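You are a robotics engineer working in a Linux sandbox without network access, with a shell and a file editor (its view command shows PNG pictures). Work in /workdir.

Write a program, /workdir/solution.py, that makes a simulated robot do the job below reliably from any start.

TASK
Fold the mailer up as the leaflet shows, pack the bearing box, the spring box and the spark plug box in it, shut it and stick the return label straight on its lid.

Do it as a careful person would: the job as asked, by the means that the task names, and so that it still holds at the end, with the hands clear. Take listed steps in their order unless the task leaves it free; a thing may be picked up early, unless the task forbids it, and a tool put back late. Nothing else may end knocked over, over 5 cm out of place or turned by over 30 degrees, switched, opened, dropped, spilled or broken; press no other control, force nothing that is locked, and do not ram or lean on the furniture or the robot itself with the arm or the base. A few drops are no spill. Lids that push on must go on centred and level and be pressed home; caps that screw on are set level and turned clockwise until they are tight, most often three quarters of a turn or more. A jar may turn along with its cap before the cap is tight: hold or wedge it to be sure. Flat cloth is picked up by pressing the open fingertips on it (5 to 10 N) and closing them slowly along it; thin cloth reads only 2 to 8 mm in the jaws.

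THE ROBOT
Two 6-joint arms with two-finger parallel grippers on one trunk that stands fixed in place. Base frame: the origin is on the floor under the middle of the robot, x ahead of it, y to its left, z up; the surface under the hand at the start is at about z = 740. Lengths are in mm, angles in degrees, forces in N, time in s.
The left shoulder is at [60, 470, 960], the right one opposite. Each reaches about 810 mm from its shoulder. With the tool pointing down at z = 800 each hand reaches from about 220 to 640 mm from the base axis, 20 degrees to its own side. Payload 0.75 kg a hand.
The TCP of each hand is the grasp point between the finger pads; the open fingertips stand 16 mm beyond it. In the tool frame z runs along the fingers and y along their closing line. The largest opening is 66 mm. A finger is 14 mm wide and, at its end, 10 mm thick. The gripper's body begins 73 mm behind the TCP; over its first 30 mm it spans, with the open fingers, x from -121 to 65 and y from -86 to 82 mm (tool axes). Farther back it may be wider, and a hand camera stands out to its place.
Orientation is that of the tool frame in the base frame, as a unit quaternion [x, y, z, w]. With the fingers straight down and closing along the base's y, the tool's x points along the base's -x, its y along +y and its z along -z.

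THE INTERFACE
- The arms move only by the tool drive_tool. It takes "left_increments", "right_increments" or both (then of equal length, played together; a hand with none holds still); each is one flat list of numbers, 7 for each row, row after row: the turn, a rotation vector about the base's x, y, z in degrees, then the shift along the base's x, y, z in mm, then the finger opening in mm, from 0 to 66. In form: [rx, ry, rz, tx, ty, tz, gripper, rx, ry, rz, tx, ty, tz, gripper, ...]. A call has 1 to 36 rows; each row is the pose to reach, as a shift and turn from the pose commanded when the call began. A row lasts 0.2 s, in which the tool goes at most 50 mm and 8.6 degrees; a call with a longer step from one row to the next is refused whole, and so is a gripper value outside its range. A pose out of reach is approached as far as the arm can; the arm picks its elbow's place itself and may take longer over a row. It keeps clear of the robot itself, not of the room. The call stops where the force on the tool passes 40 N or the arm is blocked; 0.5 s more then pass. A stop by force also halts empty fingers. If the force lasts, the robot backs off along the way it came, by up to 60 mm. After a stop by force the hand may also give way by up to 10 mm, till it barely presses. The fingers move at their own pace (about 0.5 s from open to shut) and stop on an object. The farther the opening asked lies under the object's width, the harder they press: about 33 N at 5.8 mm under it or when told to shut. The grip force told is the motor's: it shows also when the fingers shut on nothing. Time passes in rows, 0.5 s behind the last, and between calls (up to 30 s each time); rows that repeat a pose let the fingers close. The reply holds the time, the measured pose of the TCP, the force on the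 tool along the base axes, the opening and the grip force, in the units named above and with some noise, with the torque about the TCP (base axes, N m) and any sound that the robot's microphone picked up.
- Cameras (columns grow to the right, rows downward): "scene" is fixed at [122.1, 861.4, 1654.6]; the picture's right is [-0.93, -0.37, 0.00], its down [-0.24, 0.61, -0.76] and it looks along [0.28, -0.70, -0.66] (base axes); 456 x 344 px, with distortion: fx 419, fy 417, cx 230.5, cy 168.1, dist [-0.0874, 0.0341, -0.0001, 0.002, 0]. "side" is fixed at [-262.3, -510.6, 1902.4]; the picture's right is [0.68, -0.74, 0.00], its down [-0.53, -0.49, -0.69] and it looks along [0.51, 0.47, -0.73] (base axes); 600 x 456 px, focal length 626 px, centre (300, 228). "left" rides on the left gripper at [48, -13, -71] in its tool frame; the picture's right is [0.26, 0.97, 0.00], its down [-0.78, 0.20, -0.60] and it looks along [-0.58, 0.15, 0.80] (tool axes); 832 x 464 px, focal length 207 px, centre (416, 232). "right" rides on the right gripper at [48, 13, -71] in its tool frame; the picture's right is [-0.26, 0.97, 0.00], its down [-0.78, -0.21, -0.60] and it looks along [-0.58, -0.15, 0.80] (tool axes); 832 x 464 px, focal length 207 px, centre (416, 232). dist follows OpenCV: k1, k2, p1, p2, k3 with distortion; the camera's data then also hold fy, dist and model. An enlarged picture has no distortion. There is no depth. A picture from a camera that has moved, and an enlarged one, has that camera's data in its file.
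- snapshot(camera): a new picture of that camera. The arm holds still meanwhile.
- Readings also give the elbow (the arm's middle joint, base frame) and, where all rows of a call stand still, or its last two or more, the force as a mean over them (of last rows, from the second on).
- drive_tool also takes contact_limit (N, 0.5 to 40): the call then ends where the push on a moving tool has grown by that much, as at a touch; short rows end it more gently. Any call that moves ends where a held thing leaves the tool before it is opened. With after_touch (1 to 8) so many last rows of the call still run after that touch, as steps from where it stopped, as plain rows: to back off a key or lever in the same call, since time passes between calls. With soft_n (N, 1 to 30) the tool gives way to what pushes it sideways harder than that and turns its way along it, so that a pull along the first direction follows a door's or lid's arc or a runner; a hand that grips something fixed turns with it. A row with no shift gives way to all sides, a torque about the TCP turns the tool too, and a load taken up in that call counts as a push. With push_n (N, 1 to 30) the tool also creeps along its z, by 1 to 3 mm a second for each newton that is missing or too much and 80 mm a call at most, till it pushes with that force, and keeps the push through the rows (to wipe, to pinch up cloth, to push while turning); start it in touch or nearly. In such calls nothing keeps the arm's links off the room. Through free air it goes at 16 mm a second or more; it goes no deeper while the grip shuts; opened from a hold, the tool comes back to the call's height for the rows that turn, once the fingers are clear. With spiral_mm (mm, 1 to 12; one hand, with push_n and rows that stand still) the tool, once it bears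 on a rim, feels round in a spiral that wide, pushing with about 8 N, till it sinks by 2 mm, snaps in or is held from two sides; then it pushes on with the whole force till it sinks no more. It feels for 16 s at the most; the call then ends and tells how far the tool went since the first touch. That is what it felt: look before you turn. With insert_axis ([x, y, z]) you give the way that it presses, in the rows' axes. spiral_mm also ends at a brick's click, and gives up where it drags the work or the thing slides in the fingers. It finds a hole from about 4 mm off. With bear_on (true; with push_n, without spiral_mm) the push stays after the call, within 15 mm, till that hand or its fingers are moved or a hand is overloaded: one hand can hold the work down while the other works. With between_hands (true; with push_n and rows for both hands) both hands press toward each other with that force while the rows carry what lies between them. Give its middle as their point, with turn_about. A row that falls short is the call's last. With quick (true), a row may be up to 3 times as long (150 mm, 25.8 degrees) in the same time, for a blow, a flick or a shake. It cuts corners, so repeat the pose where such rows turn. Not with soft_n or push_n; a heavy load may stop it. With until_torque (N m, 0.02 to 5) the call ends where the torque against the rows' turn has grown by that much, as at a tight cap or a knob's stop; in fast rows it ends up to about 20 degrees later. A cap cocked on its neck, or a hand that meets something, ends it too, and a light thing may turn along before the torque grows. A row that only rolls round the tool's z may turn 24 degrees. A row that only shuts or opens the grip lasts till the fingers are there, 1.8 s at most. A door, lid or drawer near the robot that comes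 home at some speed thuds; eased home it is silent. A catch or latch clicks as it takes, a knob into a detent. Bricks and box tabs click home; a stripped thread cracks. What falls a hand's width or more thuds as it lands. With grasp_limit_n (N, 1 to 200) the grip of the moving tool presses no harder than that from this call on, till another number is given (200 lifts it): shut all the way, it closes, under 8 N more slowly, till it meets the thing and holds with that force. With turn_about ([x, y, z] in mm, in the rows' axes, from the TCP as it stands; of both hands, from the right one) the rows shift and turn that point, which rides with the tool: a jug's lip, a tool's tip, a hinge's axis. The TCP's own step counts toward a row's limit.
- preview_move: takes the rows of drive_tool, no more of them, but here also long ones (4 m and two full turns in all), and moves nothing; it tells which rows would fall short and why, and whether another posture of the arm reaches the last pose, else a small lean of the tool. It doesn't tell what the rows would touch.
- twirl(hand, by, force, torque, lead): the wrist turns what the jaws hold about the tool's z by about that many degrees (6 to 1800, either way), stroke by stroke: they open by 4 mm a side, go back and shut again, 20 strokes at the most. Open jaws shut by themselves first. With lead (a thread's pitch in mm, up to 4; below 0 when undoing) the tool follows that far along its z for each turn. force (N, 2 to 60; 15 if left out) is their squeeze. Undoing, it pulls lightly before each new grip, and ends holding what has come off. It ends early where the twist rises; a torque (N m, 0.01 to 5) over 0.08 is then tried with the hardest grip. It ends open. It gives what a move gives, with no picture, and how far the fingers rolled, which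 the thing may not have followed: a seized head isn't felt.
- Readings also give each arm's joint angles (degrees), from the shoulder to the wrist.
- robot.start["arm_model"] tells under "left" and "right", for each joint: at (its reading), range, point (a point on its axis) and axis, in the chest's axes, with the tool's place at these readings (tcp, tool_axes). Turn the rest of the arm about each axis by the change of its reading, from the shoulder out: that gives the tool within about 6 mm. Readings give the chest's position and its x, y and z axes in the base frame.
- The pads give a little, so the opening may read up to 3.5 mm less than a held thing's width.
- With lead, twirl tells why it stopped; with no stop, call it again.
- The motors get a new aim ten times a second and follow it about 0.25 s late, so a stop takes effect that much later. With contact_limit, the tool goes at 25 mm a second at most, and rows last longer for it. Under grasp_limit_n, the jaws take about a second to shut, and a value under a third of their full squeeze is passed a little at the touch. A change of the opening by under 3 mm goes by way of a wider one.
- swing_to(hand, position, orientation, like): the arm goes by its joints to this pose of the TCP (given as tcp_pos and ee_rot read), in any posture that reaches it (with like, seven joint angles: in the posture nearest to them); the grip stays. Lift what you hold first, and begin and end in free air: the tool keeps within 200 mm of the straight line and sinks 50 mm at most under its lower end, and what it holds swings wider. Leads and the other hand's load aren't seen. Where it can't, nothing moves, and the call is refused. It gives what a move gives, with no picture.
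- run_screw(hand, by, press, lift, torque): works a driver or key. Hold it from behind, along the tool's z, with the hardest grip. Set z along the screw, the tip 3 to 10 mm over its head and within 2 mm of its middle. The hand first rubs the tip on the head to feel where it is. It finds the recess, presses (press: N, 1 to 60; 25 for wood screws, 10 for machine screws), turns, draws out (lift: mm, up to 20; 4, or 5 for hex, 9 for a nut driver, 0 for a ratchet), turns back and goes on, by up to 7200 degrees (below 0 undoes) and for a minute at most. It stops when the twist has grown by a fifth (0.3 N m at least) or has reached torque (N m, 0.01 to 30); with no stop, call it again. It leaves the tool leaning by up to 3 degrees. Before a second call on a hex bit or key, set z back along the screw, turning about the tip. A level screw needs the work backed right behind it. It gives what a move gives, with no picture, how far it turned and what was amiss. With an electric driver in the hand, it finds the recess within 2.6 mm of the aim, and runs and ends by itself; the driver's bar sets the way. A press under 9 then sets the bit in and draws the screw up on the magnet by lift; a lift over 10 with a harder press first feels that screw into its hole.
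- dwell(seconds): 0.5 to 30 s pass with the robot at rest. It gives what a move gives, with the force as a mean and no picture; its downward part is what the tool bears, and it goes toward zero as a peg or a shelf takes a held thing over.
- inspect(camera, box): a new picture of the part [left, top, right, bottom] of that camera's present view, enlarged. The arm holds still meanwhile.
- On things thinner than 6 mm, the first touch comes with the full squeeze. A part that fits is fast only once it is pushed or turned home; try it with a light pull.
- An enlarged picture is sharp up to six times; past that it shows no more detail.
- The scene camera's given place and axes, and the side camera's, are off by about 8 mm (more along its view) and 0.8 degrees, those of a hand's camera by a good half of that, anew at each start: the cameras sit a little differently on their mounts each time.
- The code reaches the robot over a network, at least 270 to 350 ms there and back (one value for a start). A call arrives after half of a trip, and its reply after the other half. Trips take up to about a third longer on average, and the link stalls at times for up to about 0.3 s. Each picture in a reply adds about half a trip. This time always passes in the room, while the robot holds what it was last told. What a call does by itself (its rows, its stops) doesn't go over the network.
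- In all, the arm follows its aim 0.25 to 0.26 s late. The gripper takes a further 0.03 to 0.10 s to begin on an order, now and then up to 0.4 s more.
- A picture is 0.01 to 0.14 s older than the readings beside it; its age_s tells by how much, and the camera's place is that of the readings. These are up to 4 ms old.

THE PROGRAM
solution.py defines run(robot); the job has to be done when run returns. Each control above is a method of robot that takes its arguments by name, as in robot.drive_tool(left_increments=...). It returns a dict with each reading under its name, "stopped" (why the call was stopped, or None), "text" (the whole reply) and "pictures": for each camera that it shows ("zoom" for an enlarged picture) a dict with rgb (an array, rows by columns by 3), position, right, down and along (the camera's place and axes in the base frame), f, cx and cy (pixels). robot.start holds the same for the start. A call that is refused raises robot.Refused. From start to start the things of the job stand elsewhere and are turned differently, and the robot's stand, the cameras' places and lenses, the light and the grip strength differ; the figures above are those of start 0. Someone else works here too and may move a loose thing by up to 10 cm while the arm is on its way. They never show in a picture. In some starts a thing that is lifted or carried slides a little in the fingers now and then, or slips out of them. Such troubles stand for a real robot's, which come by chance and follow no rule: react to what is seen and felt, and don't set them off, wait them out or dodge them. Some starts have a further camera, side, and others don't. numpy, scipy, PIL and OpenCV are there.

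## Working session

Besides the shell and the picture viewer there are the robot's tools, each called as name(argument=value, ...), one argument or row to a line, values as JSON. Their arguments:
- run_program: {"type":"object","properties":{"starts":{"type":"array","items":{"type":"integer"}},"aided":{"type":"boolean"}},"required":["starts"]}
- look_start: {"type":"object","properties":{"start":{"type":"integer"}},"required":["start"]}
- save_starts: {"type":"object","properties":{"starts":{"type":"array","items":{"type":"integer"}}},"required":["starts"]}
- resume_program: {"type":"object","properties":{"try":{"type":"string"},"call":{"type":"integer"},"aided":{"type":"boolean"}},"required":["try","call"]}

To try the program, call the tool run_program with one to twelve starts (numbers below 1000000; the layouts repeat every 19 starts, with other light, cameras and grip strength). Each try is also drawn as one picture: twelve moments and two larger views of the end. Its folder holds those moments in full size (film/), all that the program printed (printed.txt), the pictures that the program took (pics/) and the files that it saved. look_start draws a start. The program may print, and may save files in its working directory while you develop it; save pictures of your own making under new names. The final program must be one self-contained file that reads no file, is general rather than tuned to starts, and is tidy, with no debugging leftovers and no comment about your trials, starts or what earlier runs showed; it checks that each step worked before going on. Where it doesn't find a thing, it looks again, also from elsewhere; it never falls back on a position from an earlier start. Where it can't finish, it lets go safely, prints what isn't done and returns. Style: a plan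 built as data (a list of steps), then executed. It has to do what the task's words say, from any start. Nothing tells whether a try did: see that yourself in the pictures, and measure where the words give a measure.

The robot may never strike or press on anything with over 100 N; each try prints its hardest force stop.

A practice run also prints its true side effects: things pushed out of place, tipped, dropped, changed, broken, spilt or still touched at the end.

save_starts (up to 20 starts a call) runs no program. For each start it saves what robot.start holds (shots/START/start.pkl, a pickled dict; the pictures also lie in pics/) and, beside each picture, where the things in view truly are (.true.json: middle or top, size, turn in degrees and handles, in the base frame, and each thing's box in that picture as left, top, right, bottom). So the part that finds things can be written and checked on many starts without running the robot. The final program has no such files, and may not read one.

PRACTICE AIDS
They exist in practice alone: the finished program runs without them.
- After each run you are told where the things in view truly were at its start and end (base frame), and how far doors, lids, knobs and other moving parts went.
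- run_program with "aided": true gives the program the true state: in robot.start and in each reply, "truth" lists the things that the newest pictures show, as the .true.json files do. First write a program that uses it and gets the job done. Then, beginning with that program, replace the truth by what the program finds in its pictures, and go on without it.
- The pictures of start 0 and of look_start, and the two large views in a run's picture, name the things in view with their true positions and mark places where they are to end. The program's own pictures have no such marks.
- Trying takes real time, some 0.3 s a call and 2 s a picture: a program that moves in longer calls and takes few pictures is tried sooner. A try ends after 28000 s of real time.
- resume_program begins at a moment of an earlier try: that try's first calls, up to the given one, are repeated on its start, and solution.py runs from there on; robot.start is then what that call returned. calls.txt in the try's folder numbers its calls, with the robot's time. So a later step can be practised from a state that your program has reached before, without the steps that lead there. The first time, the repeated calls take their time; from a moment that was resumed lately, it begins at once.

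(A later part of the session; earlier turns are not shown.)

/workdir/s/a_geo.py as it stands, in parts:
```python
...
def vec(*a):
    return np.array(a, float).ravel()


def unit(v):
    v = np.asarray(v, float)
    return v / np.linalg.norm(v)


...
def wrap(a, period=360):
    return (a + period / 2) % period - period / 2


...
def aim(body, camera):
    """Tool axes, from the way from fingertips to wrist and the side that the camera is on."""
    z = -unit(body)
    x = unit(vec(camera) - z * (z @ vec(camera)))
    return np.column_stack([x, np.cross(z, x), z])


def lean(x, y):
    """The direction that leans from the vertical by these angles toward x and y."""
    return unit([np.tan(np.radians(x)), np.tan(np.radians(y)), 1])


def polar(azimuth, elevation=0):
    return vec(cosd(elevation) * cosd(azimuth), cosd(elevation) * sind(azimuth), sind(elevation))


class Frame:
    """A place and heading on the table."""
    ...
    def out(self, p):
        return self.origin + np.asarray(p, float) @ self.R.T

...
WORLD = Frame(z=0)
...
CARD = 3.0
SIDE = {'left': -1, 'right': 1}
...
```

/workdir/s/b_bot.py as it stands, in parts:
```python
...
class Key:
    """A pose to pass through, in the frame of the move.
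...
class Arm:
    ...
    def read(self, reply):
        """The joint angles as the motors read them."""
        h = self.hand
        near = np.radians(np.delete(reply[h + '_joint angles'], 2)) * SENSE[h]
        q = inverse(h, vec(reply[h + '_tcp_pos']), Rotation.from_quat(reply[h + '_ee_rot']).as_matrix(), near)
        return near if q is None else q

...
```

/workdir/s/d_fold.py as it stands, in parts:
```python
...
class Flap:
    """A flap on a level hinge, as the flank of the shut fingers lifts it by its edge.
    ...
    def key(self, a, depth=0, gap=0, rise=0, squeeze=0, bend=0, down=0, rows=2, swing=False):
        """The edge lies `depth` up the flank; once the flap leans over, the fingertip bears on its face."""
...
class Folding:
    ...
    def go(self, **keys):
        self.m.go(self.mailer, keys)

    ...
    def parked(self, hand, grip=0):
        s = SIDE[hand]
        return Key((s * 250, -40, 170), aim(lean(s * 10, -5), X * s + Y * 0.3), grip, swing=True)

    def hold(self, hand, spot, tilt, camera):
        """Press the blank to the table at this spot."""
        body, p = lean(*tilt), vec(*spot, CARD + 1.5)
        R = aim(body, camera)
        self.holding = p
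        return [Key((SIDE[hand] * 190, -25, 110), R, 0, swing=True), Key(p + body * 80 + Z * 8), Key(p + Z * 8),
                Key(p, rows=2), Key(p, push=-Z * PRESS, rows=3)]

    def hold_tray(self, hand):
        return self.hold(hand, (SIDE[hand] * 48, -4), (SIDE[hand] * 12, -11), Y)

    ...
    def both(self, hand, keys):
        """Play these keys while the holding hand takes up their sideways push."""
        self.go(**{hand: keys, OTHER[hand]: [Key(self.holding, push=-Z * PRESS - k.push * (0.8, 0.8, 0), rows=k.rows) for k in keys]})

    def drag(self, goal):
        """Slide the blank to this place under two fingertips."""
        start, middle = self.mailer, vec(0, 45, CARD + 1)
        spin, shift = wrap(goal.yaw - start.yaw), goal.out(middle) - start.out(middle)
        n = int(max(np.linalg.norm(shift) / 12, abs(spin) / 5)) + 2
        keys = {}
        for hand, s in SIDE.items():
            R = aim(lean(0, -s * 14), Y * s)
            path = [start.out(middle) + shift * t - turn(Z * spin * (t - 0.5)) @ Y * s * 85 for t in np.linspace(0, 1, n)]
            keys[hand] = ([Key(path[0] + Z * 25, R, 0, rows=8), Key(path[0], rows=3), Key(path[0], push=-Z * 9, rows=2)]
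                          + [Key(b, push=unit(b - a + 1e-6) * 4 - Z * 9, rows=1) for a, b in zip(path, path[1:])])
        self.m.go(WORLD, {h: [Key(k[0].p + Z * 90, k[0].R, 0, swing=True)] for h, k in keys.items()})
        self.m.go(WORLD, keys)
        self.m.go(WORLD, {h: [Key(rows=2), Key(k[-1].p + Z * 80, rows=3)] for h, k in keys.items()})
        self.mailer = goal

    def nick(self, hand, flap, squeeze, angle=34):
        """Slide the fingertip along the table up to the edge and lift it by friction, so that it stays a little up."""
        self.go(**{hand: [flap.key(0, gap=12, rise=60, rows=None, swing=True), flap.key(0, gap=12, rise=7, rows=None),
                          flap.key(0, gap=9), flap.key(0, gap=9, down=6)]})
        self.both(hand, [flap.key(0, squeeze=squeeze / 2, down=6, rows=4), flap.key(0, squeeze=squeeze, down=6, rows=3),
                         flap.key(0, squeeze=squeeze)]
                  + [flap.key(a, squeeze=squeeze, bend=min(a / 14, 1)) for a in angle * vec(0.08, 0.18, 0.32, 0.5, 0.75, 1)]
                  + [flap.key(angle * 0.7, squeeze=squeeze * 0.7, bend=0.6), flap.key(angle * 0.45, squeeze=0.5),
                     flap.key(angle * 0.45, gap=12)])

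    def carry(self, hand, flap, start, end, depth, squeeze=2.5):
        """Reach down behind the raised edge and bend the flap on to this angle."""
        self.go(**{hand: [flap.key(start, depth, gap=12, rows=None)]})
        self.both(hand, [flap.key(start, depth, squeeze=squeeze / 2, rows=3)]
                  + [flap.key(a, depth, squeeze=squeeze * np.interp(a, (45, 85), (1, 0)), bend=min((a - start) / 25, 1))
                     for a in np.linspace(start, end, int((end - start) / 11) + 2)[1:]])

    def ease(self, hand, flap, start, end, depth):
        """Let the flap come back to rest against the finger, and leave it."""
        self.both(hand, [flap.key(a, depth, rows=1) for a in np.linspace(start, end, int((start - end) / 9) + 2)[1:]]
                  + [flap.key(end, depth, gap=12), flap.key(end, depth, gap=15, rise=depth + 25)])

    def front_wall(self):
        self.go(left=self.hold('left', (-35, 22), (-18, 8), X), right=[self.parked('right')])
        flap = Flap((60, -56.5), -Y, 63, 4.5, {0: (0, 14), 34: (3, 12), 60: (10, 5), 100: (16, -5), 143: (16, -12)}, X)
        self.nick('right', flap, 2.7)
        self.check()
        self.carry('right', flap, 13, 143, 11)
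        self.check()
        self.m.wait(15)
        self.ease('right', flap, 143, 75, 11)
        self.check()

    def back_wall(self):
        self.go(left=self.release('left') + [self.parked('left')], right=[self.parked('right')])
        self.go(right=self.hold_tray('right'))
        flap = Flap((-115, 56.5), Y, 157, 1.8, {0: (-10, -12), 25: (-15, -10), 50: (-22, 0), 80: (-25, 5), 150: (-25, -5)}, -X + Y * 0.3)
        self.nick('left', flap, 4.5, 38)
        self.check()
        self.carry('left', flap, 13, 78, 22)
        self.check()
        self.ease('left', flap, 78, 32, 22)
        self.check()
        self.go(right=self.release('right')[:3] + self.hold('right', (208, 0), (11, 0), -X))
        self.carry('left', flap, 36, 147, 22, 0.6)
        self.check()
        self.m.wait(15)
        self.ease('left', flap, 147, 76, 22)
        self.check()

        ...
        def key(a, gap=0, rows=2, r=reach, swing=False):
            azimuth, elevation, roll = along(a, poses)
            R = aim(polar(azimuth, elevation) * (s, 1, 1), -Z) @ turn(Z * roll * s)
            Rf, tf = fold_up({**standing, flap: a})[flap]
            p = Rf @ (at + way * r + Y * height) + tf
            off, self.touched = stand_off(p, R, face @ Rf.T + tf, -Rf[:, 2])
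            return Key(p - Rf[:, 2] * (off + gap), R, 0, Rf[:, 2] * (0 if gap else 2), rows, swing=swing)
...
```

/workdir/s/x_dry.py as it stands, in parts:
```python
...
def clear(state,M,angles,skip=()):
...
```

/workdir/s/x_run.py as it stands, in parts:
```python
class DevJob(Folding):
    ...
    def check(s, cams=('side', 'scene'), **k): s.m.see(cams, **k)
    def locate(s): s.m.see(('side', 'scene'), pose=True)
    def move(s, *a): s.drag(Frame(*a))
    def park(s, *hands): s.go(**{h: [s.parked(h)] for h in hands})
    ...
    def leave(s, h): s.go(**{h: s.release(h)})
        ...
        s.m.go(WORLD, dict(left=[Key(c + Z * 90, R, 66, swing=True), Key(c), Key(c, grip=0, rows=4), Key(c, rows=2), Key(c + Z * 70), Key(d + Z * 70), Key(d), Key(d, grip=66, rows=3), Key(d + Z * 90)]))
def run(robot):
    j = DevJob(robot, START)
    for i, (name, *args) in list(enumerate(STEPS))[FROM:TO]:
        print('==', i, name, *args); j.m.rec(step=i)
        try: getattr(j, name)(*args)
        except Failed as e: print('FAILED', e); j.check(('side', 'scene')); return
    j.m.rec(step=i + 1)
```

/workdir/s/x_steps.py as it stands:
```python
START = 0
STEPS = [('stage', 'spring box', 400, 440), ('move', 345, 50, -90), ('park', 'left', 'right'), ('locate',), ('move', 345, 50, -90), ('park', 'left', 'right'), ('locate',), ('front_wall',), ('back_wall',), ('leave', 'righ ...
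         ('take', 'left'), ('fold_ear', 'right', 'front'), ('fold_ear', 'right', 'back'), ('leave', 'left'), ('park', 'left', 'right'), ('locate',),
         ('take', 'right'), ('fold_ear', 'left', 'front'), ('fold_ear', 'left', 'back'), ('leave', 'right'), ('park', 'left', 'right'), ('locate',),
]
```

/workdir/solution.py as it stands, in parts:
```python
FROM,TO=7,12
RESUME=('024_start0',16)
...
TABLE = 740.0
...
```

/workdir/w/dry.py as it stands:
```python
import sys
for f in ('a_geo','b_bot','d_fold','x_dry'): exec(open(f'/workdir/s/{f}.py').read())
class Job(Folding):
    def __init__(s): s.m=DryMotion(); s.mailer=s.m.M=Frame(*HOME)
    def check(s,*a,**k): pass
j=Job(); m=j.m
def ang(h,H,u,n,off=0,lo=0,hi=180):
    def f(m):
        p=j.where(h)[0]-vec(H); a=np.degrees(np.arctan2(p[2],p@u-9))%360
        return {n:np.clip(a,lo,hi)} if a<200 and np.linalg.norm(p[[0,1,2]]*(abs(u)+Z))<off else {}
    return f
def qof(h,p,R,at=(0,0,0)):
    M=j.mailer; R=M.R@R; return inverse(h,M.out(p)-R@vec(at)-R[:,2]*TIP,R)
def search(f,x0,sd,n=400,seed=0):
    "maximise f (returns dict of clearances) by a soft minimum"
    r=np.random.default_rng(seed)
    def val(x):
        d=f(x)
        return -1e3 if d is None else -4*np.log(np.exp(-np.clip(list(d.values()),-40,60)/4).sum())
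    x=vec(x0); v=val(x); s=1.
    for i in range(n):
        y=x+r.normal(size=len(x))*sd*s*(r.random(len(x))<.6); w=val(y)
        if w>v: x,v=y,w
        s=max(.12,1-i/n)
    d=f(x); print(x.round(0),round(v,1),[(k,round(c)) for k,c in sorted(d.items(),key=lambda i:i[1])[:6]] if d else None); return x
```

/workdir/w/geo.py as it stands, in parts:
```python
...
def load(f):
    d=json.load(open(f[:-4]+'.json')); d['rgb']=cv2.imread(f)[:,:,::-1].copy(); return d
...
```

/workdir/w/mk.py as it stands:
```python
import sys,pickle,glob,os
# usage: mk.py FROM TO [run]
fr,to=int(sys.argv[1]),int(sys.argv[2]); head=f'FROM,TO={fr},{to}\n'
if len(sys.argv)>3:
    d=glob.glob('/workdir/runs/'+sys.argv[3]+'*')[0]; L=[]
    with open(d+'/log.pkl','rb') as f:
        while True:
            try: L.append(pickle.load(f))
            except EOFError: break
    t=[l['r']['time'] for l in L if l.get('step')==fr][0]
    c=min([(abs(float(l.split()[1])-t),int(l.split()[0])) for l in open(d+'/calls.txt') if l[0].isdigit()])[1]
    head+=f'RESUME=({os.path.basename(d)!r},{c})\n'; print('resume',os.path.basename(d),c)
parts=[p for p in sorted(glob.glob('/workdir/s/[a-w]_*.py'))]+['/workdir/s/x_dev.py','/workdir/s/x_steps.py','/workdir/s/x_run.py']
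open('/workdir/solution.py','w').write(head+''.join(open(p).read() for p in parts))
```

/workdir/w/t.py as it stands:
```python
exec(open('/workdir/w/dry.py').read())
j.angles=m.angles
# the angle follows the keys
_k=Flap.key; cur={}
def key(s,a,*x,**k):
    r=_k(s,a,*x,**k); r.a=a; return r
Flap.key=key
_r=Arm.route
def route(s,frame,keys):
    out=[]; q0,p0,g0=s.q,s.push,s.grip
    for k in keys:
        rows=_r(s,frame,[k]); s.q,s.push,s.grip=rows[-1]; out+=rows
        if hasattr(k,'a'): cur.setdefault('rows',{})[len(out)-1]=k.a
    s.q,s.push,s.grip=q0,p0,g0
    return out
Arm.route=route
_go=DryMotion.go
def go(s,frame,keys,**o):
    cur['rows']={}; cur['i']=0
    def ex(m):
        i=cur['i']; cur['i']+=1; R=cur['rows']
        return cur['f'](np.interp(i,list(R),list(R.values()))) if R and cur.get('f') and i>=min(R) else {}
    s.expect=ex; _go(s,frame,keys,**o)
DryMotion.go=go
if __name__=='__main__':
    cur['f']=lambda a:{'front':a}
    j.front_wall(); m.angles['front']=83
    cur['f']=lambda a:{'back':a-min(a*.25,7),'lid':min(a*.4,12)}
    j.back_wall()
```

```bash
cd /workdir
cat > w/t2.py <<'E'
exec(open('/workdir/w/dry.py').read())
j.mailer=Frame(345,50,-75)
if sys.argv[1]=='f':
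  def f(x):
    flap = Flap((x[0], -56.5), -Y, 63, 4.5, {0: (0, 10), 34: (3, 8), 60: (x[1]/2, 5), 100: (x[1], -5), 143: (x[1], -12)}, X); out={}
    qh=qof('left',(x[2],x[3],4.5),aim(lean(x[4],x[5]),polar(x[6])))
    if qh is None: return None
    out['sing']=np.degrees(abs(qh[4])); out['near']=(130-(x[0]-x[2]))/3; out['x']=(96-x[0])*2; out['l']=(30-x[1])*2; out['y']=(36-x[3])*2; out['lean']=40-np.hypot(x[4],x[5])
    for a,d,gap,rise in ((0,0,12,60),(0,0,12,-5),(30,11,0,0),(60,11,0,0),(90,11,0,0),(120,11,0,0),(143,11,0,0)):
        k=flap.key(a,d,gap,rise); q=qof('right',k.p,k.R,k.at)
        d=clear({'right':(q,0),'left':(qh,0)},j.mailer,{'front':a})
        out.update({(a,rise,*kk):c for kk,c in d.items() if not(kk[:2]==('right','fing') and 'front' in kk[2])})
    return out
  search(f,(85,16,15,25,-25,15,0),vec(4,4,6,3,5,5,20),300)
else:
  def f(x):
    flap = Flap((-112, 56.5), Y, 158, 1.8, {0: (-8, -8), 25: (-15, -5), 50: (-22, 0), 80: (-25, 5), 150: (-25, -5)}, -X + Y * 0.3); out={}
    qh=qof('right',(x[0],x[1],4.5),aim(lean(x[2],x[3]),polar(x[4])))
    if qh is None: return None
    out['sing']=np.degrees(abs(qh[4])); out['near']=(50-x[0])/4
    for a,d,gap,rise in ((0,0,12,60),(0,0,12,-5),(13,22,12,0),(50,22,0,0),(78,22,0,0)):
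        k=flap.key(a,d,gap,rise); q=qof('left',k.p,k.R,k.at)
        d=clear({'left':(q,0),'right':(qh,0)},j.mailer,{'front':83,'back':a-min(a*.25,7),'lid':min(a*.4,12)})
        out.update({(a,rise,*kk):c for kk,c in d.items() if not(kk[:2]==('left','fing') and kk[2] in('left wing','lid','tuck'))})
    return out
  search(f,(0,0,12,-8,90),vec(5,3,4,3,6),200)
E
(OMP_NUM_THREADS=1 python3 w/t2.py f > w/o1.txt &  OMP_NUM_THREADS=1 python3 w/t2.py b > w/o2.txt; wait); cat w/o1.txt w/o2.txt
```

```text
[ 84.  19.   4.  25. -18.  13.  -6.] 0.7 [((0, -5, 'right', 'rail', 'platform'), 1), ((0, -5, 'right', 'd405', 'platform'), 15), ('near', 17), ('lean', 18), ((143, 0, 'left', 'fing', 'front'), 18), ('y', 21)]
[-3. -0. 12. -9. 92.] 6.9 [('near', 13), ((0, 60, 'right', 'joint', 'limit'), 17), ((0, -5, 'right', 'joint', 'limit'), 17), ((13, 0, 'right', 'joint', 'limit'), 17), ((50, 0, 'right', 'joint', 'limit'), 17), ((78, 0, 'right', 'joint', 'limit'), 17)]
```

```bash
cd /workdir && sed -i 's/Frame(345,50,-75)/Frame(347,55,-65)/' w/t2.py && (OMP_NUM_THREADS=1 python3 w/t2.py f > w/o1.txt &  OMP_NUM_THREADS=1 python3 w/t2.py b > w/o2.txt; wait); cat w/o1.txt w/o2.txt
```

```text
[ 90.  18.  20.  26. -15.  13.  -3.] 4.7 [((0, -5, 'right', 'rail', 'platform'), 7), ('x', 12), ('y', 19), ((143, 0, 'left', 'fing', 'front'), 20), ('lean', 20), ('near', 20)]
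[ 2. -1. 11. -9. 92.] 6.4 [('near', 12), ((0, 60, 'right', 'joint', 'limit'), 16), ((0, -5, 'right', 'joint', 'limit'), 16), ((13, 0, 'right', 'joint', 'limit'), 16), ((50, 0, 'right', 'joint', 'limit'), 16), ((78, 0, 'right', 'joint', 'limit'), 16)]
```

```bash
cd /workdir && python3 - <<'E'
s=open('/workdir/s/d_fold.py').read()
s=s.replace("self.hold('left', (-35, 22), (-18, 8), X)","self.hold('left', (20, 26), (-15, 13), X)")
s=s.replace("Flap((60, -56.5), -Y, 63, 4.5, {0: (0, 14), 34: (3, 12), 60: (10, 5), 100: (16, -5), 143: (16, -12)}, X)","Flap((88, -56.5), -Y, 63, 4.5, {0: (0, 10), 34: (3, 8), 60: (9, 5), 100: (18, -5), 143: (18, -12)}, X)")
s=s.replace("self.go(right=self.hold_tray('right'))","self.go(right=self.hold('right', (0, -1), (11, -9), Y))")
s=s.replace("Flap((-115, 56.5), Y, 157, 1.8, {0: (-10, -12), 25: (-15, -10), 50: (-22, 0),","Flap((-113, 56.5), Y, 158, 1.8, {0: (-4, -10), 25: (-13, -6), 50: (-22, 0),")
s=s.replace("""        self.both(hand, [flap.key(0, squeeze=squeeze / 2, down=6, rows=4), flap.key(0, squeeze=squeeze, down=6, rows=3),
                         flap.key(0, squeeze=squeeze)]
                  + [flap.key(a, squeeze=squeeze, bend=min(a / 14, 1)) for a in angle * vec(0.08, 0.18, 0.32, 0.5, 0.75, 1)]
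                  + [flap""","""        self.both(hand, [flap.key(0, squeeze=squeeze / 2, down=6, rows=4), flap.key(0, squeeze=squeeze, down=6, rows=3),
                         flap.key(0, squeeze=squeeze)])
        self.check((hand,))
        self.both(hand, [flap.key(a, squeeze=squeeze, bend=min(a / 14, 1)) for a in angle * vec(0.08, 0.18, 0.32, 0.5, 0.75, 1)])
        self.check((hand,))
        self.both(hand, [flap""")
open('/workdir/s/d_fold.py','w').write(s)
s=open('/workdir/s/x_run.py').read()
s=s.replace("def run(robot):","""    def rub(s):
        s.go(left=s.hold('left', (100, 0), (-25, 0), -X * 0 + Y)[:2] + s.hold('left', (60, 0), (-25, 0), Y)[2:], right=[s.parked('right')])
        for z, x, t in ((3, 222, 0), (3, 222, 14), (0, 280, 0)):
            R = aim(lean(t, 0), -Y); p = vec(x, 0, z + 1)
            s.go(right=[Key(p + Z * 20, R, 0, swing=True), Key(p, rows=3), Key(p, push=-Z * 8, rows=3)])
            for d in (15, 30): s.go(right=[Key(p - X * d, push=-Z * 8, rows=8)])
            s.go(right=[Key(p - X * 30 + Z * 20)])
        s.leave('left'); s.park('left', 'right')
def run(robot):""")
open('/workdir/s/x_run.py','w').write(s)
open('/workdir/s/x_steps.py','w').write('''START = 0
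STEPS = [('stage', 'spring box', 400, 440), ('move', 345, 50, -90), ('park', 'left', 'right'), ('locate',), ('move', 345, 50, -90), ('park', 'left', 'right'), ('locate',),
         ('rub',), ('locate',), ('move', 350, 55, -60), ('park', 'left', 'right'), ('locate',), ('move', 350, 55, -63), ('park', 'left', 'right'), ('locate',),
         ('front_wall',), ('back_wall',), ('leave', 'right'), ('park', 'left', 'right'), ('locate',),
]
''')
E
sed -i "s/^if __name__=='__main__':/if __name__=='__main__':\n    j.mailer=m.M=Frame(350,55,-65)/" w/t.py; python3 w/t.py; python3 w/mk.py 7 99 024
```

```text
#0 n37 
#1 n17 r.rail/platform=11@16
#2 n9 
#3 n12 r.fing/front=-2@1 r.fing/rfront ear=3@1
#4 n6 r.fing/front=-2@2 r.fing/rfront ear=2@0
#5 n1 r.fing/front=9@0 r.fing/rfront ear=11@0 r.rail/platform=11@0
#6 n27 r.fing/front=-2@3 r.fing/rfront ear=-0@3 r.rail/platform=11@0
#7 n12 r.fing/front=-1@4 r.fing/rfront ear=-0@3
#8 n46 
#9 n30 r.joint/limit=6@12
#10 n26 
#11 n9 
#12 n12 l.fing/lwing=-3@10 l.fing/lid=8@6 l.fing/tuck=10@10
#13 n6 l.fing/lwing=-2@3 l.fing/tuck=7@0 l.fing/lid=8@3
#14 n2 l.fing/lwing=0@1 l.fing/tuck=2@1 l.fing/lid=4@1
#15 n15 l.fing/lwing=-6@3 l.fing/lid=1@3 l.fing/tuck=1@6
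#16 n10 l.fing/lwing=-5@5 l.fing/tuck=1@7 l.fing/lid=2@5
#17 n62 l.fing/tuck=5@0
#18 n2 l.fing/tuck=2@1 l.fing/lwing=3@1 l.fing/lid=6@1
#19 n25 l.fing/lwing=-5@2 l.fing/tuck=1@0 l.fing/lid=2@2 r.cube/rwing=9@21
#20 n12 l.fing/lwing=-3@7 l.fing/lid=3@4 r.cube/rwing=9@1 l.fing/tuck=12@7
resume 024_start0 16
```

resume_program(
  try="024_start0",
  call=16,
  aided=true,
)

```text
start 0: the program ran to its end; ended at 101 s after 17 calls; force stops 1, the hardest at 40 N; side effects: return box is still touched; picture: runs/027_start0/film.png
truly, at the start (base frame, mm): mailer middle [374.0, -22.0, 741.0], turned -84.0 degrees; bearing box middle [595.0, 392.0, 749.0], turned -48.0 degrees; mailer inside top [378.0, -21.0, 743.0], turned -84.0 degrees; spring box middle [424.0, 280.0, 749.0], turned 48.0 degrees; spark plug box middle [605.0, 232.0, 751.0], turned 101.0 degrees; return label middle [554.0, -312.0, 815.0], turned -120.0 degrees; mailer front wall middle [287.0, -30.0, 741.0], turned to 0.0 degrees (shut 90.0, open 0.0); mailer right outer wall middle [388.0, -156.0, 741.0], turned to -0.0 degrees (shut 90.0, open 0.0); mailer right front ear middle [300.0, -155.0, 741.0], turned to -0.0 degrees (shut 90.0, open 0.0); mailer right wall top middle [391.0, -191.0, 741.0], turned to 0.0 degrees (shut 90.0, open 0.0); mailer back wall middle [462.0, -13.0, 741.0], turned to -0.0 degrees (shut 90.0, open 0.0); mailer right back ear middle [473.0, -138.0, 741.0], turned to 0.0 degrees (shut 90.0, open 0.0); mailer right inner wall middle [394.0, -225.0, 741.0], turned to 0.0 degrees (shut 90.0, open 0.0); mailer left front ear middle [276.0, 94.0, 741.0], turned to -0.0 degrees (shut 90.0, open 0.0); mailer left outer wall middle [361.0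, 113.0, 741.0], turned to -0.0 degrees (shut 90.0, open 0.0); mailer left back ear middle [448.0, 111.0, 741.0], turned to 0.0 degrees (shut 90.0, open 0.0)
truly, at the end (base frame, mm): mailer middle [355.0, 44.0, 741.0], turned -87.0 degrees; bearing box middle [595.0, 392.0, 749.0], turned -48.0 degrees; mailer inside top [359.0, 44.0, 743.0], turned -87.0 degrees; spring box middle [406.0, 439.0, 749.0], turned 47.0 degrees; spark plug box middle [605.0, 232.0, 751.0], turned 101.0 degrees; return label middle [554.0, -312.0, 815.0], turned -120.0 degrees; mailer right inner wall middle [364.0, -160.0, 742.0], turned to 0.2 degrees (shut 90.0, open 0.0); mailer right outer wall middle [361.0, -91.0, 742.0], turned to 0.0 degrees (shut 90.0, open 0.0); mailer front wall middle [267.0, 40.0, 742.0], turned to 0.2 degrees (shut 90.0, open 0.0); mailer back wall middle [443.0, 48.0, 741.0], turned to -0.0 degrees (shut 90.0, open 0.0); mailer right wall top middle [363.0, -126.0, 742.0], turned to -0.2 degrees (shut 90.0, open 0.0); mailer right front ear middle [274.0, -85.0, 742.0], turned to 0.1 degrees (shut 90.0, open 0.0); mailer right back ear middle [447.0, -77.0, 742.0], turned to 0.1 degrees (shut 90.0, open 0.0); mailer left outer wall middle [349.0, 179.0, 742.0], turned to 0.0 degrees (shut 90.0, open 0.0); mailer lid middle [529.0, 52.0, 741.0], turned to 0.0 degrees (shut 90.0, open 0.0); mailer left front ear middle [263.0, 165.0, 742.0], turned to -0.0 degrees (shut 90.0, open 0.0)
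truly, parts that move: mailer front wall turns from 90 (shut) to 0 (open) degrees: 0 at the start, 0 to 0.2 on the way, 0.2 at the end; mailer right outer wall turns from 90 (shut) to 0 (open) degrees: -0 at the start, -0 to -0 on the way, 0 at the end; mailer right front ear turns from 90 (shut) to 0 (open) degrees: -0 at the start, -0 to 0.1 on the way, 0.1 at the end; mailer right wall top turns from 90 (shut) to 0 (open) degrees: 0 at the start, -0.2 to 0 on the way, -0.2 at the end; mailer back wall turns from 90 (shut) to 0 (open) degrees: -0 at the start, -0 to -0 on the way, -0 at the end; mailer right back ear turns from 90 (shut) to 0 (open) degrees: 0 at the start, 0 to 0.1 on the way, 0.1 at the end; mailer right inner wall turns from 90 (shut) to 0 (open) degrees: 0 at the start, 0 to 0.2 on the way, 0.2 at the end; mailer left front ear turns from 90 (shut) to 0 (open) degrees: -0 at the start, -0 to -0 on the way, -0 at the end
== 7 rub
t69 l[60,-1,4] e[0,-1,-1] r[251,-39,170] e[1,1,0]
t75 r[223,0,2] e[1,0,-2]
t78 r[218,1,2] e[11,1,-2]
t80 r[205,4,2] e[13,4,-2]
t82 r[192,1,25] e[0,1,1]
t85 r[222,1,3] e[0,1,-1]
t87 r[221,1,2] e[14,1,-2]
t90 r[207,5,3] e[15,5,-1]
t91 r[192,0,24] e[0,0,0]
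t94 r[282,-1,-1] e[2,-1,-2]
t96 r[281,-1,-1] e[16,-1,-2]
t100 r[283,-1,0] e[1,0,0] stops so far: 1, the hardest at 40 N
FAILED stopped in row 3 (right hand): the force on the tool passed its limit at 40 N (the readings are from after the stop); the commanded pose is now the measured one
     | ([355.0, 44.0, 741.0], -87.0, 0)
```

```bash
cd /workdir
python3 - <<'E'
s=open('/workdir/s/d_fold.py').read()
s=s.replace("""[flap.key(0, gap=12, rise=60, rows=None, swing=True), flap.key(0, gap=12, rise=7, rows=None),
                          flap.key(0, gap=9), flap.key(0, gap=9, down=6)]""","""[flap.key(0, gap=8, rise=60, rows=None, swing=True), flap.key(0, gap=8, rise=8, rows=None),
                          flap.key(0, gap=6, rise=2), flap.key(0, gap=5, down=3)]""")
s=s.replace("squeeze=squeeze / 2, down=6, rows=4), flap.key(0, squeeze=squeeze, down=6, rows=3)","squeeze=squeeze / 2, down=3, rows=3), flap.key(0, squeeze=squeeze, down=2, rows=2)")
open('/workdir/s/d_fold.py','w').write(s)
s=open('/workdir/s/x_steps.py').read()
s=s.replace("('rub',), ","('locate',), ")
open('/workdir/s/x_steps.py','w').write(s)
E
python3 w/mk.py 7 99 024; sed -i 's/^FROM,TO=7/FROM,TO=9/' solution.py
```

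```text
resume 024_start0 16
```

resume_program(
  try="024_start0",
  call=16,
  aided=true,
)

```text
start 0: the program ran to its end; ended at 264 s after 65 calls; force stops 0; side effects: none; picture: runs/028_start0/film.png
truly, at the start (base frame, mm): mailer middle [374.0, -22.0, 741.0], turned -84.0 degrees; bearing box middle [595.0, 392.0, 749.0], turned -48.0 degrees; mailer inside top [378.0, -21.0, 743.0], turned -84.0 degrees; spring box middle [424.0, 280.0, 749.0], turned 48.0 degrees; spark plug box middle [605.0, 232.0, 751.0], turned 101.0 degrees; return label middle [554.0, -312.0, 815.0], turned -120.0 degrees; mailer front wall middle [287.0, -30.0, 741.0], turned to 0.0 degrees (shut 90.0, open 0.0); mailer right outer wall middle [388.0, -156.0, 741.0], turned to -0.0 degrees (shut 90.0, open 0.0); mailer right front ear middle [300.0, -155.0, 741.0], turned to -0.0 degrees (shut 90.0, open 0.0); mailer right wall top middle [391.0, -191.0, 741.0], turned to 0.0 degrees (shut 90.0, open 0.0); mailer back wall middle [462.0, -13.0, 741.0], turned to -0.0 degrees (shut 90.0, open 0.0); mailer right back ear middle [473.0, -138.0, 741.0], turned to 0.0 degrees (shut 90.0, open 0.0); mailer right inner wall middle [394.0, -225.0, 741.0], turned to 0.0 degrees (shut 90.0, open 0.0); mailer left front ear middle [276.0, 94.0, 741.0], turned to -0.0 degrees (shut 90.0, open 0.0); mailer left outer wall middle [361.0, 113.0, 741.0], turned to -0.0 degrees (shut 90.0, open 0.0); mailer left back ear middle [448.0, 111.0, 741.0], turned to 0.0 degrees (shut 90.0, open 0.0)
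truly, at the end (base frame, mm): mailer middle [364.0, 58.0, 753.0], turned -69.0 degrees; bearing box middle [595.0, 392.0, 749.0], turned -48.0 degrees; mailer inside top [368.0, 59.0, 753.0], turned -69.0 degrees; spring box middle [406.0, 439.0, 749.0], turned 47.0 degrees; spark plug box middle [598.0, 278.0, 751.0], turned 87.0 degrees; return label middle [554.0, -312.0, 815.0], turned -120.0 degrees; mailer right front ear middle [360.0, -78.0, 794.0], turned to -0.7 degrees (shut 90.0, open 0.0); mailer left inner wall middle [291.0, 248.0, 753.0], turned to 0.0 degrees (shut 90.0, open 0.0); mailer right inner wall middle [438.0, -133.0, 752.0], turned to -0.1 degrees (shut 90.0, open 0.0); mailer left front ear middle [269.0, 155.0, 794.0], turned to -0.7 degrees (shut 90.0, open 0.0); mailer left wall top middle [303.0, 216.0, 753.0], turned to -0.0 degrees (shut 90.0, open 0.0); mailer right wall top middle [426.0, -101.0, 753.0], turned to -0.3 degrees (shut 90.0, open 0.0); mailer left outer wall middle [315.0, 184.0, 753.0], turned to 0.0 degrees (shut 90.0, open 0.0); mailer right outer wall middle [413.0, -68.0, 753.0], turned to -0.0 degrees (shut 90.0, open 0.0); mailer left back ear middle [399.0, 205.0, 742.0], turned to 0.3 degrees (shut 90.0, open 0.0); mailer right back ear middle [489.0, -28.0, 742.0], turned to 0.2 degrees (shut 90.0, open 0.0)
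truly, parts that move: mailer front wall turns from 90 (shut) to 0 (open) degrees: 0 at the start, 0 to 140.5 on the way, 83.4 at the end; mailer right outer wall turns from 90 (shut) to 0 (open) degrees: -0 at the start, -0.1 to 0.4 on the way, -0 at the end; mailer right front ear turns from 90 (shut) to 0 (open) degrees: -0 at the start, -11.6 to 0.1 on the way, -0.7 at the end; mailer right wall top turns from 90 (shut) to 0 (open) degrees: 0 at the start, -0.3 to 0 on the way, -0.3 at the end; mailer back wall turns from 90 (shut) to 0 (open) degrees: -0 at the start, -0 to 38.9 on the way, 10.1 at the end; mailer right back ear turns from 90 (shut) to 0 (open) degrees: 0 at the start, 0 to 0.2 on the way, 0.2 at the end; mailer right inner wall turns from 90 (shut) to 0 (open) degrees: 0 at the start, -0.1 to 0.2 on the way, -0.1 at the end; mailer left front ear turns from 90 (shut) to 0 (open) degrees: -0 at the start, -0.8 to 0.1 on the way, -0.7 at the end
== 9 move 350 55 -60
t66 l[411,132,860] e[-1,0,1] r[367,-31,859] e[-1,1,0]
t71 l[368,160,744] e[1,1,0] r[410,-6,744] e[-1,-1,0]
t73 l[367,160,824] e[0,0,0] r[411,-4,825] e[0,0,1]
== 10 park left right
t83 l[-251,-39,169] e[-1,1,-1] r[249,-41,170] e[-1,-1,0]
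== 11 locate
     | ([367.0, 58.0, 741.0], -74.0, 0) [363.5  59.1 -74.5]
== 12 move 350 55 -63
t95 l[416,155,859] e[1,-1,0] r[400,-14,860] e[2,0,1]
t99 l[383,161,744] e[2,1,0] r[398,-9,744] e[-1,0,0]
t101 l[383,162,824] e[1,2,0] r[399,-8,824] e[0,1,0]
== 13 park left right
t111 l[-251,-40,169] e[-1,0,-1] r[250,-40,170] e[0,0,0]
== 14 locate
     | ([363.0, 60.0, 741.0], -71.0, 0) [358.8  61.1 -71.3]
== 15 front_wall
t123 l[22,26,4] e[2,0,-1] r[251,-40,170] e[1,0,0]
t127 r[88,-135,1] e[0,-1,0]
t129 r[89,-126,2] e[1,2,1] l[22,26,4] e[2,0,-1]
    front=2 | ([363.0, 60.0, 741.0], -71.0, 0) 
t133 r[91,-119,33] e[3,-1,-4] l[22,25,4] e[2,-1,-1]
    front=31 | ([362.0, 60.0, 741.0], -71.0, 0) 
t136 r[87,-138,18] e[-1,0,0] l[21,25,4] e[1,-1,-1]
    front=12 | ([362.0, 60.0, 741.0], -71.0, 0) 
t138 r[86,-144,4] e[-2,-1,-1]
t144 r[86,-26,34] e[-2,-1,2] l[21,26,4] e[1,0,0]
    rfe=-8 front=139 | ([363.0, 60.0, 741.0], -70.0, 0) 
t164 r[86,-101,86] e[0,0,-1] l[21,26,4] e[1,0,0]
    front=84 | ([364.0, 61.0, 741.0], -70.0, 0) 
== 16 back_wall
t176 l[-251,-40,169] e[-1,0,-1] r[252,-43,169] e[2,-3,-1]
t183 r[-1,-1,4] e[-1,0,-1]
t190 l[-111,228,0] e[-1,0,-1]
t192 l[-112,223,1] e[-2,0,-1] r[0,-1,4] e[0,0,-1]
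    front=84 | ([364.0, 58.0, 741.0], -69.0, 0) 
t196 l[-111,189,98] e[0,-2,-1] r[1,0,4] e[1,1,-1]
    front=83 lw=5 back=29 lid=13 | ([363.0, 57.0, 741.0], -69.0, 0) 
t198 l[-111,228,48] e[0,0,0] r[1,0,3] e[1,1,-1]
    front=83 back=7 | ([363.0, 57.0, 741.0], -69.0, 0) 
t201 l[-105,241,17] e[0,1,0]
t205 l[-98,106,142] e[2,3,5] r[1,0,4] e[1,1,-1]
    front=83 lw=6 back=39 lid=53 | ([363.0, 57.0, 741.0], -69.0, 0) 
t209 l[-102,224,111] e[0,2,-1] r[1,0,4] e[1,1,-1]
    front=83 back=15 lid=22 | ([363.0, 57.0, 741.0], -69.0, 0) 
t224 r[208,2,3] e[0,2,-2]
t225 l[-102,216,73] e[1,4,-1]
t231 l[-110,-49,78] e[0,-1,-1] r[208,2,3] e[0,2,-2]
    front=83 | ([363.0, 57.0, 742.0], -69.0, 0) 
t252 l[-100,125,182] e[0,1,0] r[208,2,3] e[0,2,-2]
    lid=19 | ([363.0, 57.0, 742.0], -69.0, 0) 
== 17 leave right
t255 r[190,-24,110] e[0,1,0]
== 18 park left right
t263 l[-250,-39,170] e[0,1,0] r[251,-42,170] e[1,-2,0]
== 19 locate
     | ([364.0, 58.0, 753.0], -69.0, 11) [360.5  58.4 -68.8]
```

```bash
cd /workdir
python3 - <<'E'
s=open('/workdir/s/d_fold.py').read()
a=s.index("    def drag(self, goal):"); b=s.index("    def nick(self")
s=s[:a]+'''    def drag(self, goal, spots):
        """Slide the blank to this place under two fingertips, each on the one of these spots farthest to its side."""
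        start = self.mailer
        spin, shift = wrap(goal.yaw - start.yaw), goal.origin - start.origin
        n = int(max(np.linalg.norm(shift) / 10, abs(spin) / 2.5)) + 3
        frames = [Frame(*(start.origin + shift * t)[:2], start.yaw + spin * t) for t in np.linspace(0, 1, n)]
        paths = [np.array([f.out((*spot, CARD + 1)) for f in frames]) for spot in spots]
        keys = {}
        for hand, s in SIDE.items():
            path = max(paths, key=lambda p: -s * p[:, 1].mean() - 5 * max(0, 245 - p[:, 0].min(), p[:, 0].max() - 520))
            R = aim(lean(-5, -s * 5), Y * s)
            keys[hand] = ([Key(path[0] + Z * 10, R, 0), Key(path[0], rows=2), Key(path[0], push=-Z * 8, rows=2)]
                          + [Key(b, push=unit(b - a + 1e-6) * 4.5 - Z * 8, rows=1) for a, b in zip(path, path[1:])])
            keys[hand] += [Key(path[-1], push=keys[hand][-1].push, rows=2), Key(path[-1], rows=2), Key(path[-1] + Z * 80)]
        self.m.go(WORLD, {h: [Key(k[0].p + Z * 80, k[0].R, 0, swing=True)] for h, k in keys.items()})
        self.m.go(WORLD, keys)
        self.mailer = goal

'''+s[b:]
s=s.replace("""        self.check((hand,))
""","")
s=s.replace("""flap.key(0, squeeze=squeeze)])
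        self.both(hand, [flap.key(a, squeeze=squeeze, bend=min(a / 14, 1)) for a in angle * vec(0.08, 0.18, 0.32, 0.5, 0.75, 1)])
        self.both(hand, [flap""","""flap.key(0, squeeze=squeeze)]
                  + [flap.key(a, squeeze=squeeze, bend=min(a / 14, 1)) for a in angle * vec(0.08, 0.18, 0.32, 0.5, 0.75, 1)]
                  + [flap""")
s=s.replace("np.interp(a, (45, 85), (1, 0))","np.interp(a, (35, 75), (1, 0))")
s=s.replace("self.carry('right', flap, 13, 143, 11)","self.carry('right', flap, 11, 143, 9)").replace("self.ease('right', flap, 143, 75, 11)","self.ease('right', flap, 143, 75, 9)")
s=s.replace("self.nick('left', flap, 4.5, 38)","self.nick('left', flap, 3.8, 40)")
s=s.replace("self.carry('left', flap, 13, 78, 22)","self.carry('left', flap, 5.5, 84, 12, 2.2)")
s=s.replace("self.ease('left', flap, 78, 32, 22)","self.ease('left', flap, 84, 30, 12)")
s=s.replace("self.carry('left', flap, 36, 147, 22, 0.6)","self.carry('left', flap, 30, 147, 16, 0.6)").replace("self.ease('left', flap, 147, 76, 22)","self.ease('left', flap, 147, 74, 16)")
s=s.replace("{0: (-4, -10), 25: (-13, -6), 50: (-22, 0), 80: (-25, 5), 150: (-25, -5)}","{0: (-4, -8), 25: (-13, 0), 50: (-20, 12), 80: (-25, 10), 150: (-25, -5)}")
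open('/workdir/s/d_fold.py','w').write(s)
s=open('/workdir/s/x_run.py').read()
s=s.replace("s.drag(Frame(*a))","s.drag(Frame(*a), [(203, 0), (-203, 0)])")
a=s.index("    def rub(s)"); b=s.index("def run(robot)")
s=s[:a]+s[b:]
open('/workdir/s/x_run.py','w').write(s)
open('/workdir/s/x_steps.py','w').write('''START = 0
STEPS = [('stage', 'spring box', 400, 440), ('stage', 'spark plug box', 500, 470), ('move', 350, 55, -65), ('park', 'left', 'right'), ('locate',),
         ('front_wall',), ('back_wall',), ('leave', 'right'), ('park', 'left', 'right'), ('locate',),
]
''')
E
python3 w/t.py | tail -12; python3 w/mk.py 0 99
```

```text
#5 n12 r.fing/front=-1@7 r.fing/rfront ear=0@3
#6 n46 
#7 n30 r.joint/limit=6@12
#8 n26 
#9 n25 l.fing/lwing=-3@19 l.fing/lid=8@11 l.fing/tuck=9@18
#10 n2 l.fing/lwing=0@0 l.fing/tuck=3@0 l.fing/lid=7@0
#11 n19 l.fing/lwing=-6@3 l.fing/lid=4@3 l.fing/tuck=4@9
#12 n11 l.fing/lwing=-4@6 l.fing/tuck=4@8 l.fing/lid=5@6
#13 n62 l.fing/tuck=8@0
#14 n2 l.fing/tuck=2@1 l.fing/lwing=3@1 l.fing/lid=7@1
#15 n25 l.fing/lwing=-4@3 l.fing/tuck=2@1 l.fing/lid=4@2 r.cube/rwing=9@21
#16 n13 l.fing/lwing=-2@8 l.fing/lid=5@5 r.cube/rwing=9@1
```

run_program(
  starts=[0],
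  aided=true,
)

```text
start 0: the program ran to its end; ended at 56 s after 22 calls; force stops 1, the hardest at 43 N; side effects: return box right inner is still touched; return box left inner is still touched; picture: runs/029_start0/film.png
truly, at the start (base frame, mm): mailer middle [374.0, -22.0, 741.0], turned -84.0 degrees; bearing box middle [595.0, 392.0, 749.0], turned -48.0 degrees; mailer inside top [378.0, -21.0, 743.0], turned -84.0 degrees; spring box middle [424.0, 280.0, 749.0], turned 48.0 degrees; spark plug box middle [605.0, 232.0, 751.0], turned 101.0 degrees; return label middle [554.0, -312.0, 815.0], turned -120.0 degrees; mailer front wall middle [287.0, -30.0, 741.0], turned to 0.0 degrees (shut 90.0, open 0.0); mailer right outer wall middle [388.0, -156.0, 741.0], turned to -0.0 degrees (shut 90.0, open 0.0); mailer right front ear middle [300.0, -155.0, 741.0], turned to -0.0 degrees (shut 90.0, open 0.0); mailer right wall top middle [391.0, -191.0, 741.0], turned to 0.0 degrees (shut 90.0, open 0.0); mailer back wall middle [462.0, -13.0, 741.0], turned to -0.0 degrees (shut 90.0, open 0.0); mailer right back ear middle [473.0, -138.0, 741.0], turned to 0.0 degrees (shut 90.0, open 0.0); mailer right inner wall middle [394.0, -225.0, 741.0], turned to 0.0 degrees (shut 90.0, open 0.0); mailer left front ear middle [276.0, 94.0, 741.0], turned to -0.0 degrees (shut 90.0, open 0.0); mailer left outer wall middle [361.0, 113.0, 741.0], turned to -0.0 degrees (shut 90.0, open 0.0); mailer left back ear middle [448.0, 111.0, 741.0], turned to 0.0 degrees (shut 90.0, open 0.0)
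truly, at the end (base frame, mm): mailer middle [365.0, 27.0, 742.0], turned -73.0 degrees; bearing box middle [595.0, 392.0, 749.0], turned -48.0 degrees; mailer inside top [369.0, 28.0, 743.0], turned -73.0 degrees; spring box middle [408.0, 439.0, 749.0], turned 47.0 degrees; spark plug box middle [506.0, 467.0, 751.0], turned 101.0 degrees; return label middle [554.0, -312.0, 815.0], turned -120.0 degrees; mailer right inner wall middle [426.0, -168.0, 741.0], turned to 0.2 degrees (shut 90.0, open 0.0); mailer left inner wall middle [305.0, 222.0, 741.0], turned to 0.4 degrees (shut 90.0, open 0.0); mailer right wall top middle [416.0, -135.0, 741.0], turned to -0.2 degrees (shut 90.0, open 0.0); mailer left wall top middle [315.0, 189.0, 742.0], turned to -0.4 degrees (shut 90.0, open 0.0); mailer right outer wall middle [406.0, -102.0, 742.0], turned to -0.0 degrees (shut 90.0, open 0.0); mailer left outer wall middle [325.0, 156.0, 742.0], turned to 0.0 degrees (shut 90.0, open 0.0); mailer right back ear middle [485.0, -66.0, 742.0], turned to 0.0 degrees (shut 90.0, open 0.0); mailer left front ear middle [245.0, 120.0, 742.0], turned to 0.1 degrees (shut 90.0, open 0.0); mailer right front ear middle [320.0, -118.0, 742.0], turned to 0.0 degrees (shut 90.0, open 0.0); mailer left back ear middle [411.0, 172.0, 742.0], turned to 0.0 degrees (shut 90.0, open 0.0)
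truly, parts that move: mailer front wall turns from 90 (shut) to 0 (open) degrees: 0 at the start, 0 to 0 on the way, 0 at the end; mailer right outer wall turns from 90 (shut) to 0 (open) degrees: -0 at the start, -0 to -0 on the way, -0 at the end; mailer right front ear turns from 90 (shut) to 0 (open) degrees: -0 at the start, -0 to -0 on the way, 0 at the end; mailer right wall top turns from 90 (shut) to 0 (open) degrees: 0 at the start, -0.2 to 0 on the way, -0.2 at the end; mailer back wall turns from 90 (shut) to 0 (open) degrees: -0 at the start, -0 to -0 on the way, -0 at the end; mailer right back ear turns from 90 (shut) to 0 (open) degrees: 0 at the start, 0 to 0 on the way, 0 at the end; mailer right inner wall turns from 90 (shut) to 0 (open) degrees: 0 at the start, 0 to 0.3 on the way, 0.2 at the end; mailer left front ear turns from 90 (shut) to 0 (open) degrees: -0 at the start, -0 to 0.1 on the way, 0.1 at the end
== 0 stage spring box 400 440
     | ([374.0, -22.0, 741.0], -84.0, 0) 
t17 l[401,441,835] e[1,1,-1] g66
== 1 stage spark plug box 500 470
     | ([374.0, -22.0, 741.0], -84.0, 0) 
t34 l[501,471,836] e[1,1,0] g66
== 2 move 350 55 -65
t43 l[350,182,834] e[1,2,0] r[391,-222,834] e[-1,1,0]
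t48 l[271,235,743] e[7,-4,-81] r[436,-134,743] e[0,-5,-81]
== 3 park left right
t50 l[-197,5,3] e[53,45,-167] r[205,-2,3] e[-45,38,-167]
== 4 locate
     | ([368.0, 40.0, 742.0], -71.0, 0) [364.1  40.6 -70.5]
== 5 front_wall
t55 l[-193,-19,5] e[0,0,0] r[199,-5,3] e[0,0,0] stops so far: 1, the hardest at 43 N
FAILED stopped in row 8 (left hand): the force on the tool passed its limit at 43 N (the readings are from after the stop); the commanded pose is now the measured one
     | ([365.0, 27.0, 742.0], -73.0, 0)
```

```bash
cd /workdir && tail -12 runs/029_start0/calls.txt | cut -c1-300; python3 - <<'E'
import pickle,numpy as np
L=[]
with open('/workdir/runs/029_start0/log.pkl','rb') as f:
    while True:
        try: L.append(pickle.load(f))
        except EOFError: break
for l in L[-14:-2]:
    r=l['r']
    if 'pic' not in l: print({k:r[k] for k in r if k in('time','stopped','left_force','right_force','left_joint angles','right_joint angles')},[k for k in r if not k.startswith(('left','right','chest'))])
E
```

```text
11 38.5 s drive_tool
12 43.1 s drive_tool
13 47.5 s drive_tool
14 48.6 s drive_tool
15 49.6 s drive_tool
16 50.0 s inspect
17 50.5 s inspect
18 53.0 s drive_tool
19 54.1 s swing_to
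20 55.1 s swing_to
21 55.5 s inspect
22 56.0 s inspect
{'stopped': None, 'time': 33.7, 'left_force': [-0.9, -0.7, -3.9], 'left_joint angles': [0.8, 25.1, 0.0, 95.7, -1.2, 56.5, -79.7], 'right_force': [-1.0, -0.3, 0.1], 'right_joint angles': [54.2, 28.0, 0.0, 65.0, 0.2, 87.5, 54.1]} ['stopped', 'time', 'truth']
{'stopped': None, 'time': 33.7, 'left_force': [-0.9, -0.7, -3.9], 'left_joint angles': [0.8, 25.1, 0.0, 95.7, -1.2, 56.5, -79.7], 'right_force': [-1.0, -0.3, 0.1], 'right_joint angles': [54.2, 28.0, 0.0, 65.0, 0.2, 87.5, 54.1]} ['stopped', 'time', 'truth']
{'stopped': None, 'time': 43.1, 'left_force': [5.9, -4.8, -1.8], 'left_joint angles': [45.6, 16.3, 0.0, 111.2, -1.1, 42.6, 134.2], 'right_force': [4.6, 3.1, -2.0], 'right_joint angles': [36.1, 17.3, 0.0, 109.7, 1.7, 45.1, 126.1]} ['stopped', 'time', 'truth']
{'stopped': None, 'time': 47.5, 'left_force': [4.5, -2.9, 2.7], 'left_joint angles': [49.2, 18.5, 0.0, 134.5, -2.6, 17.4, 139.3], 'right_force': [-6.8, -11.7, 10.1], 'right_joint angles': [41.7, 41.8, 0.0, 86.5, 0.3, 44.4, 132.5]} ['stopped', 'time', 'truth']
{'stopped': None, 'time': 47.5, 'left_force': [4.5, -2.9, 2.7], 'left_joint angles': [49.2, 18.5, 0.0, 134.5, -2.6, 17.4, 139.3], 'right_force': [-6.8, -11.7, 10.1], 'right_joint angles': [41.7, 41.8, 0.0, 86.5, 0.3, 44.4, 132.5]} ['stopped', 'time', 'truth']
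{'stopped': None, 'time': 49.6, 'left_force': [1.7, -0.3, 1.5], 'left_joint angles': [49.3, 18.4, 0.0, 134.6, -3.0, 17.3, 139.3], 'right_force': [8.0, 3.4, 9.6], 'right_joint angles': [41.8, 41.7, 0.0, 86.7, 0.4, 43.8, 122.1]} ['stopped', 'time', 'truth']
{'stopped': None, 'time': 49.6, 'left_force': [1.7, -0.3, 1.5], 'left_joint angles': [49.3, 18.4, 0.0, 134.6, -3.0, 17.3, 139.3], 'right_force': [8.0, 3.4, 9.6], 'right_joint angles': [41.8, 41.7, 0.0, 86.7, 0.4, 43.8, 122.1]} ['stopped', 'time', 'truth']
{'stopped': None, 'time': 49.6, 'left_force': [1.7, -0.3, 1.5], 'left_joint angles': [49.3, 18.4, 0.0, 134.6, -3.0, 17.3, 139.3], 'right_force': [8.0, 3.4, 9.6], 'right_joint angles': [41.8, 41.7, 0.0, 86.7, 0.4, 43.8, 122.1]} ['stopped', 'time', 'truth', '2.67 times; it has an f, cx and cy of its own', '2.55 times; it has an f, cx and cy of its own']
{'stopped': None, 'time': 49.6, 'left_force': [1.7, -0.3, 1.5], 'left_joint angles': [49.3, 18.4, 0.0, 134.6, -3.0, 17.3, 139.3], 'right_force': [8.0, 3.4, 9.6], 'right_joint angles': [41.8, 41.7, 0.0, 86.7, 0.4, 43.8, 122.1]} ['stopped', 'time', 'truth', '2.67 times; it has an f, cx and cy of its own', '2.55 times; it has an f, cx and cy of its own']
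{'stopped': None, 'time': 55.1, 'left_force': [-1.1, 1.1, 0.2], 'left_joint angles': [44.6, 20.6, 0.0, 130.4, 19.5, 20.3, 155.4], 'right_force': [-2.3, -1.9, 1.4], 'right_joint angles': [41.4, 38.6, 0.0, 93.1, -0.6, 39.7, 127.0]} ['stopped', 'time', 'stops so far', 'truth']
```

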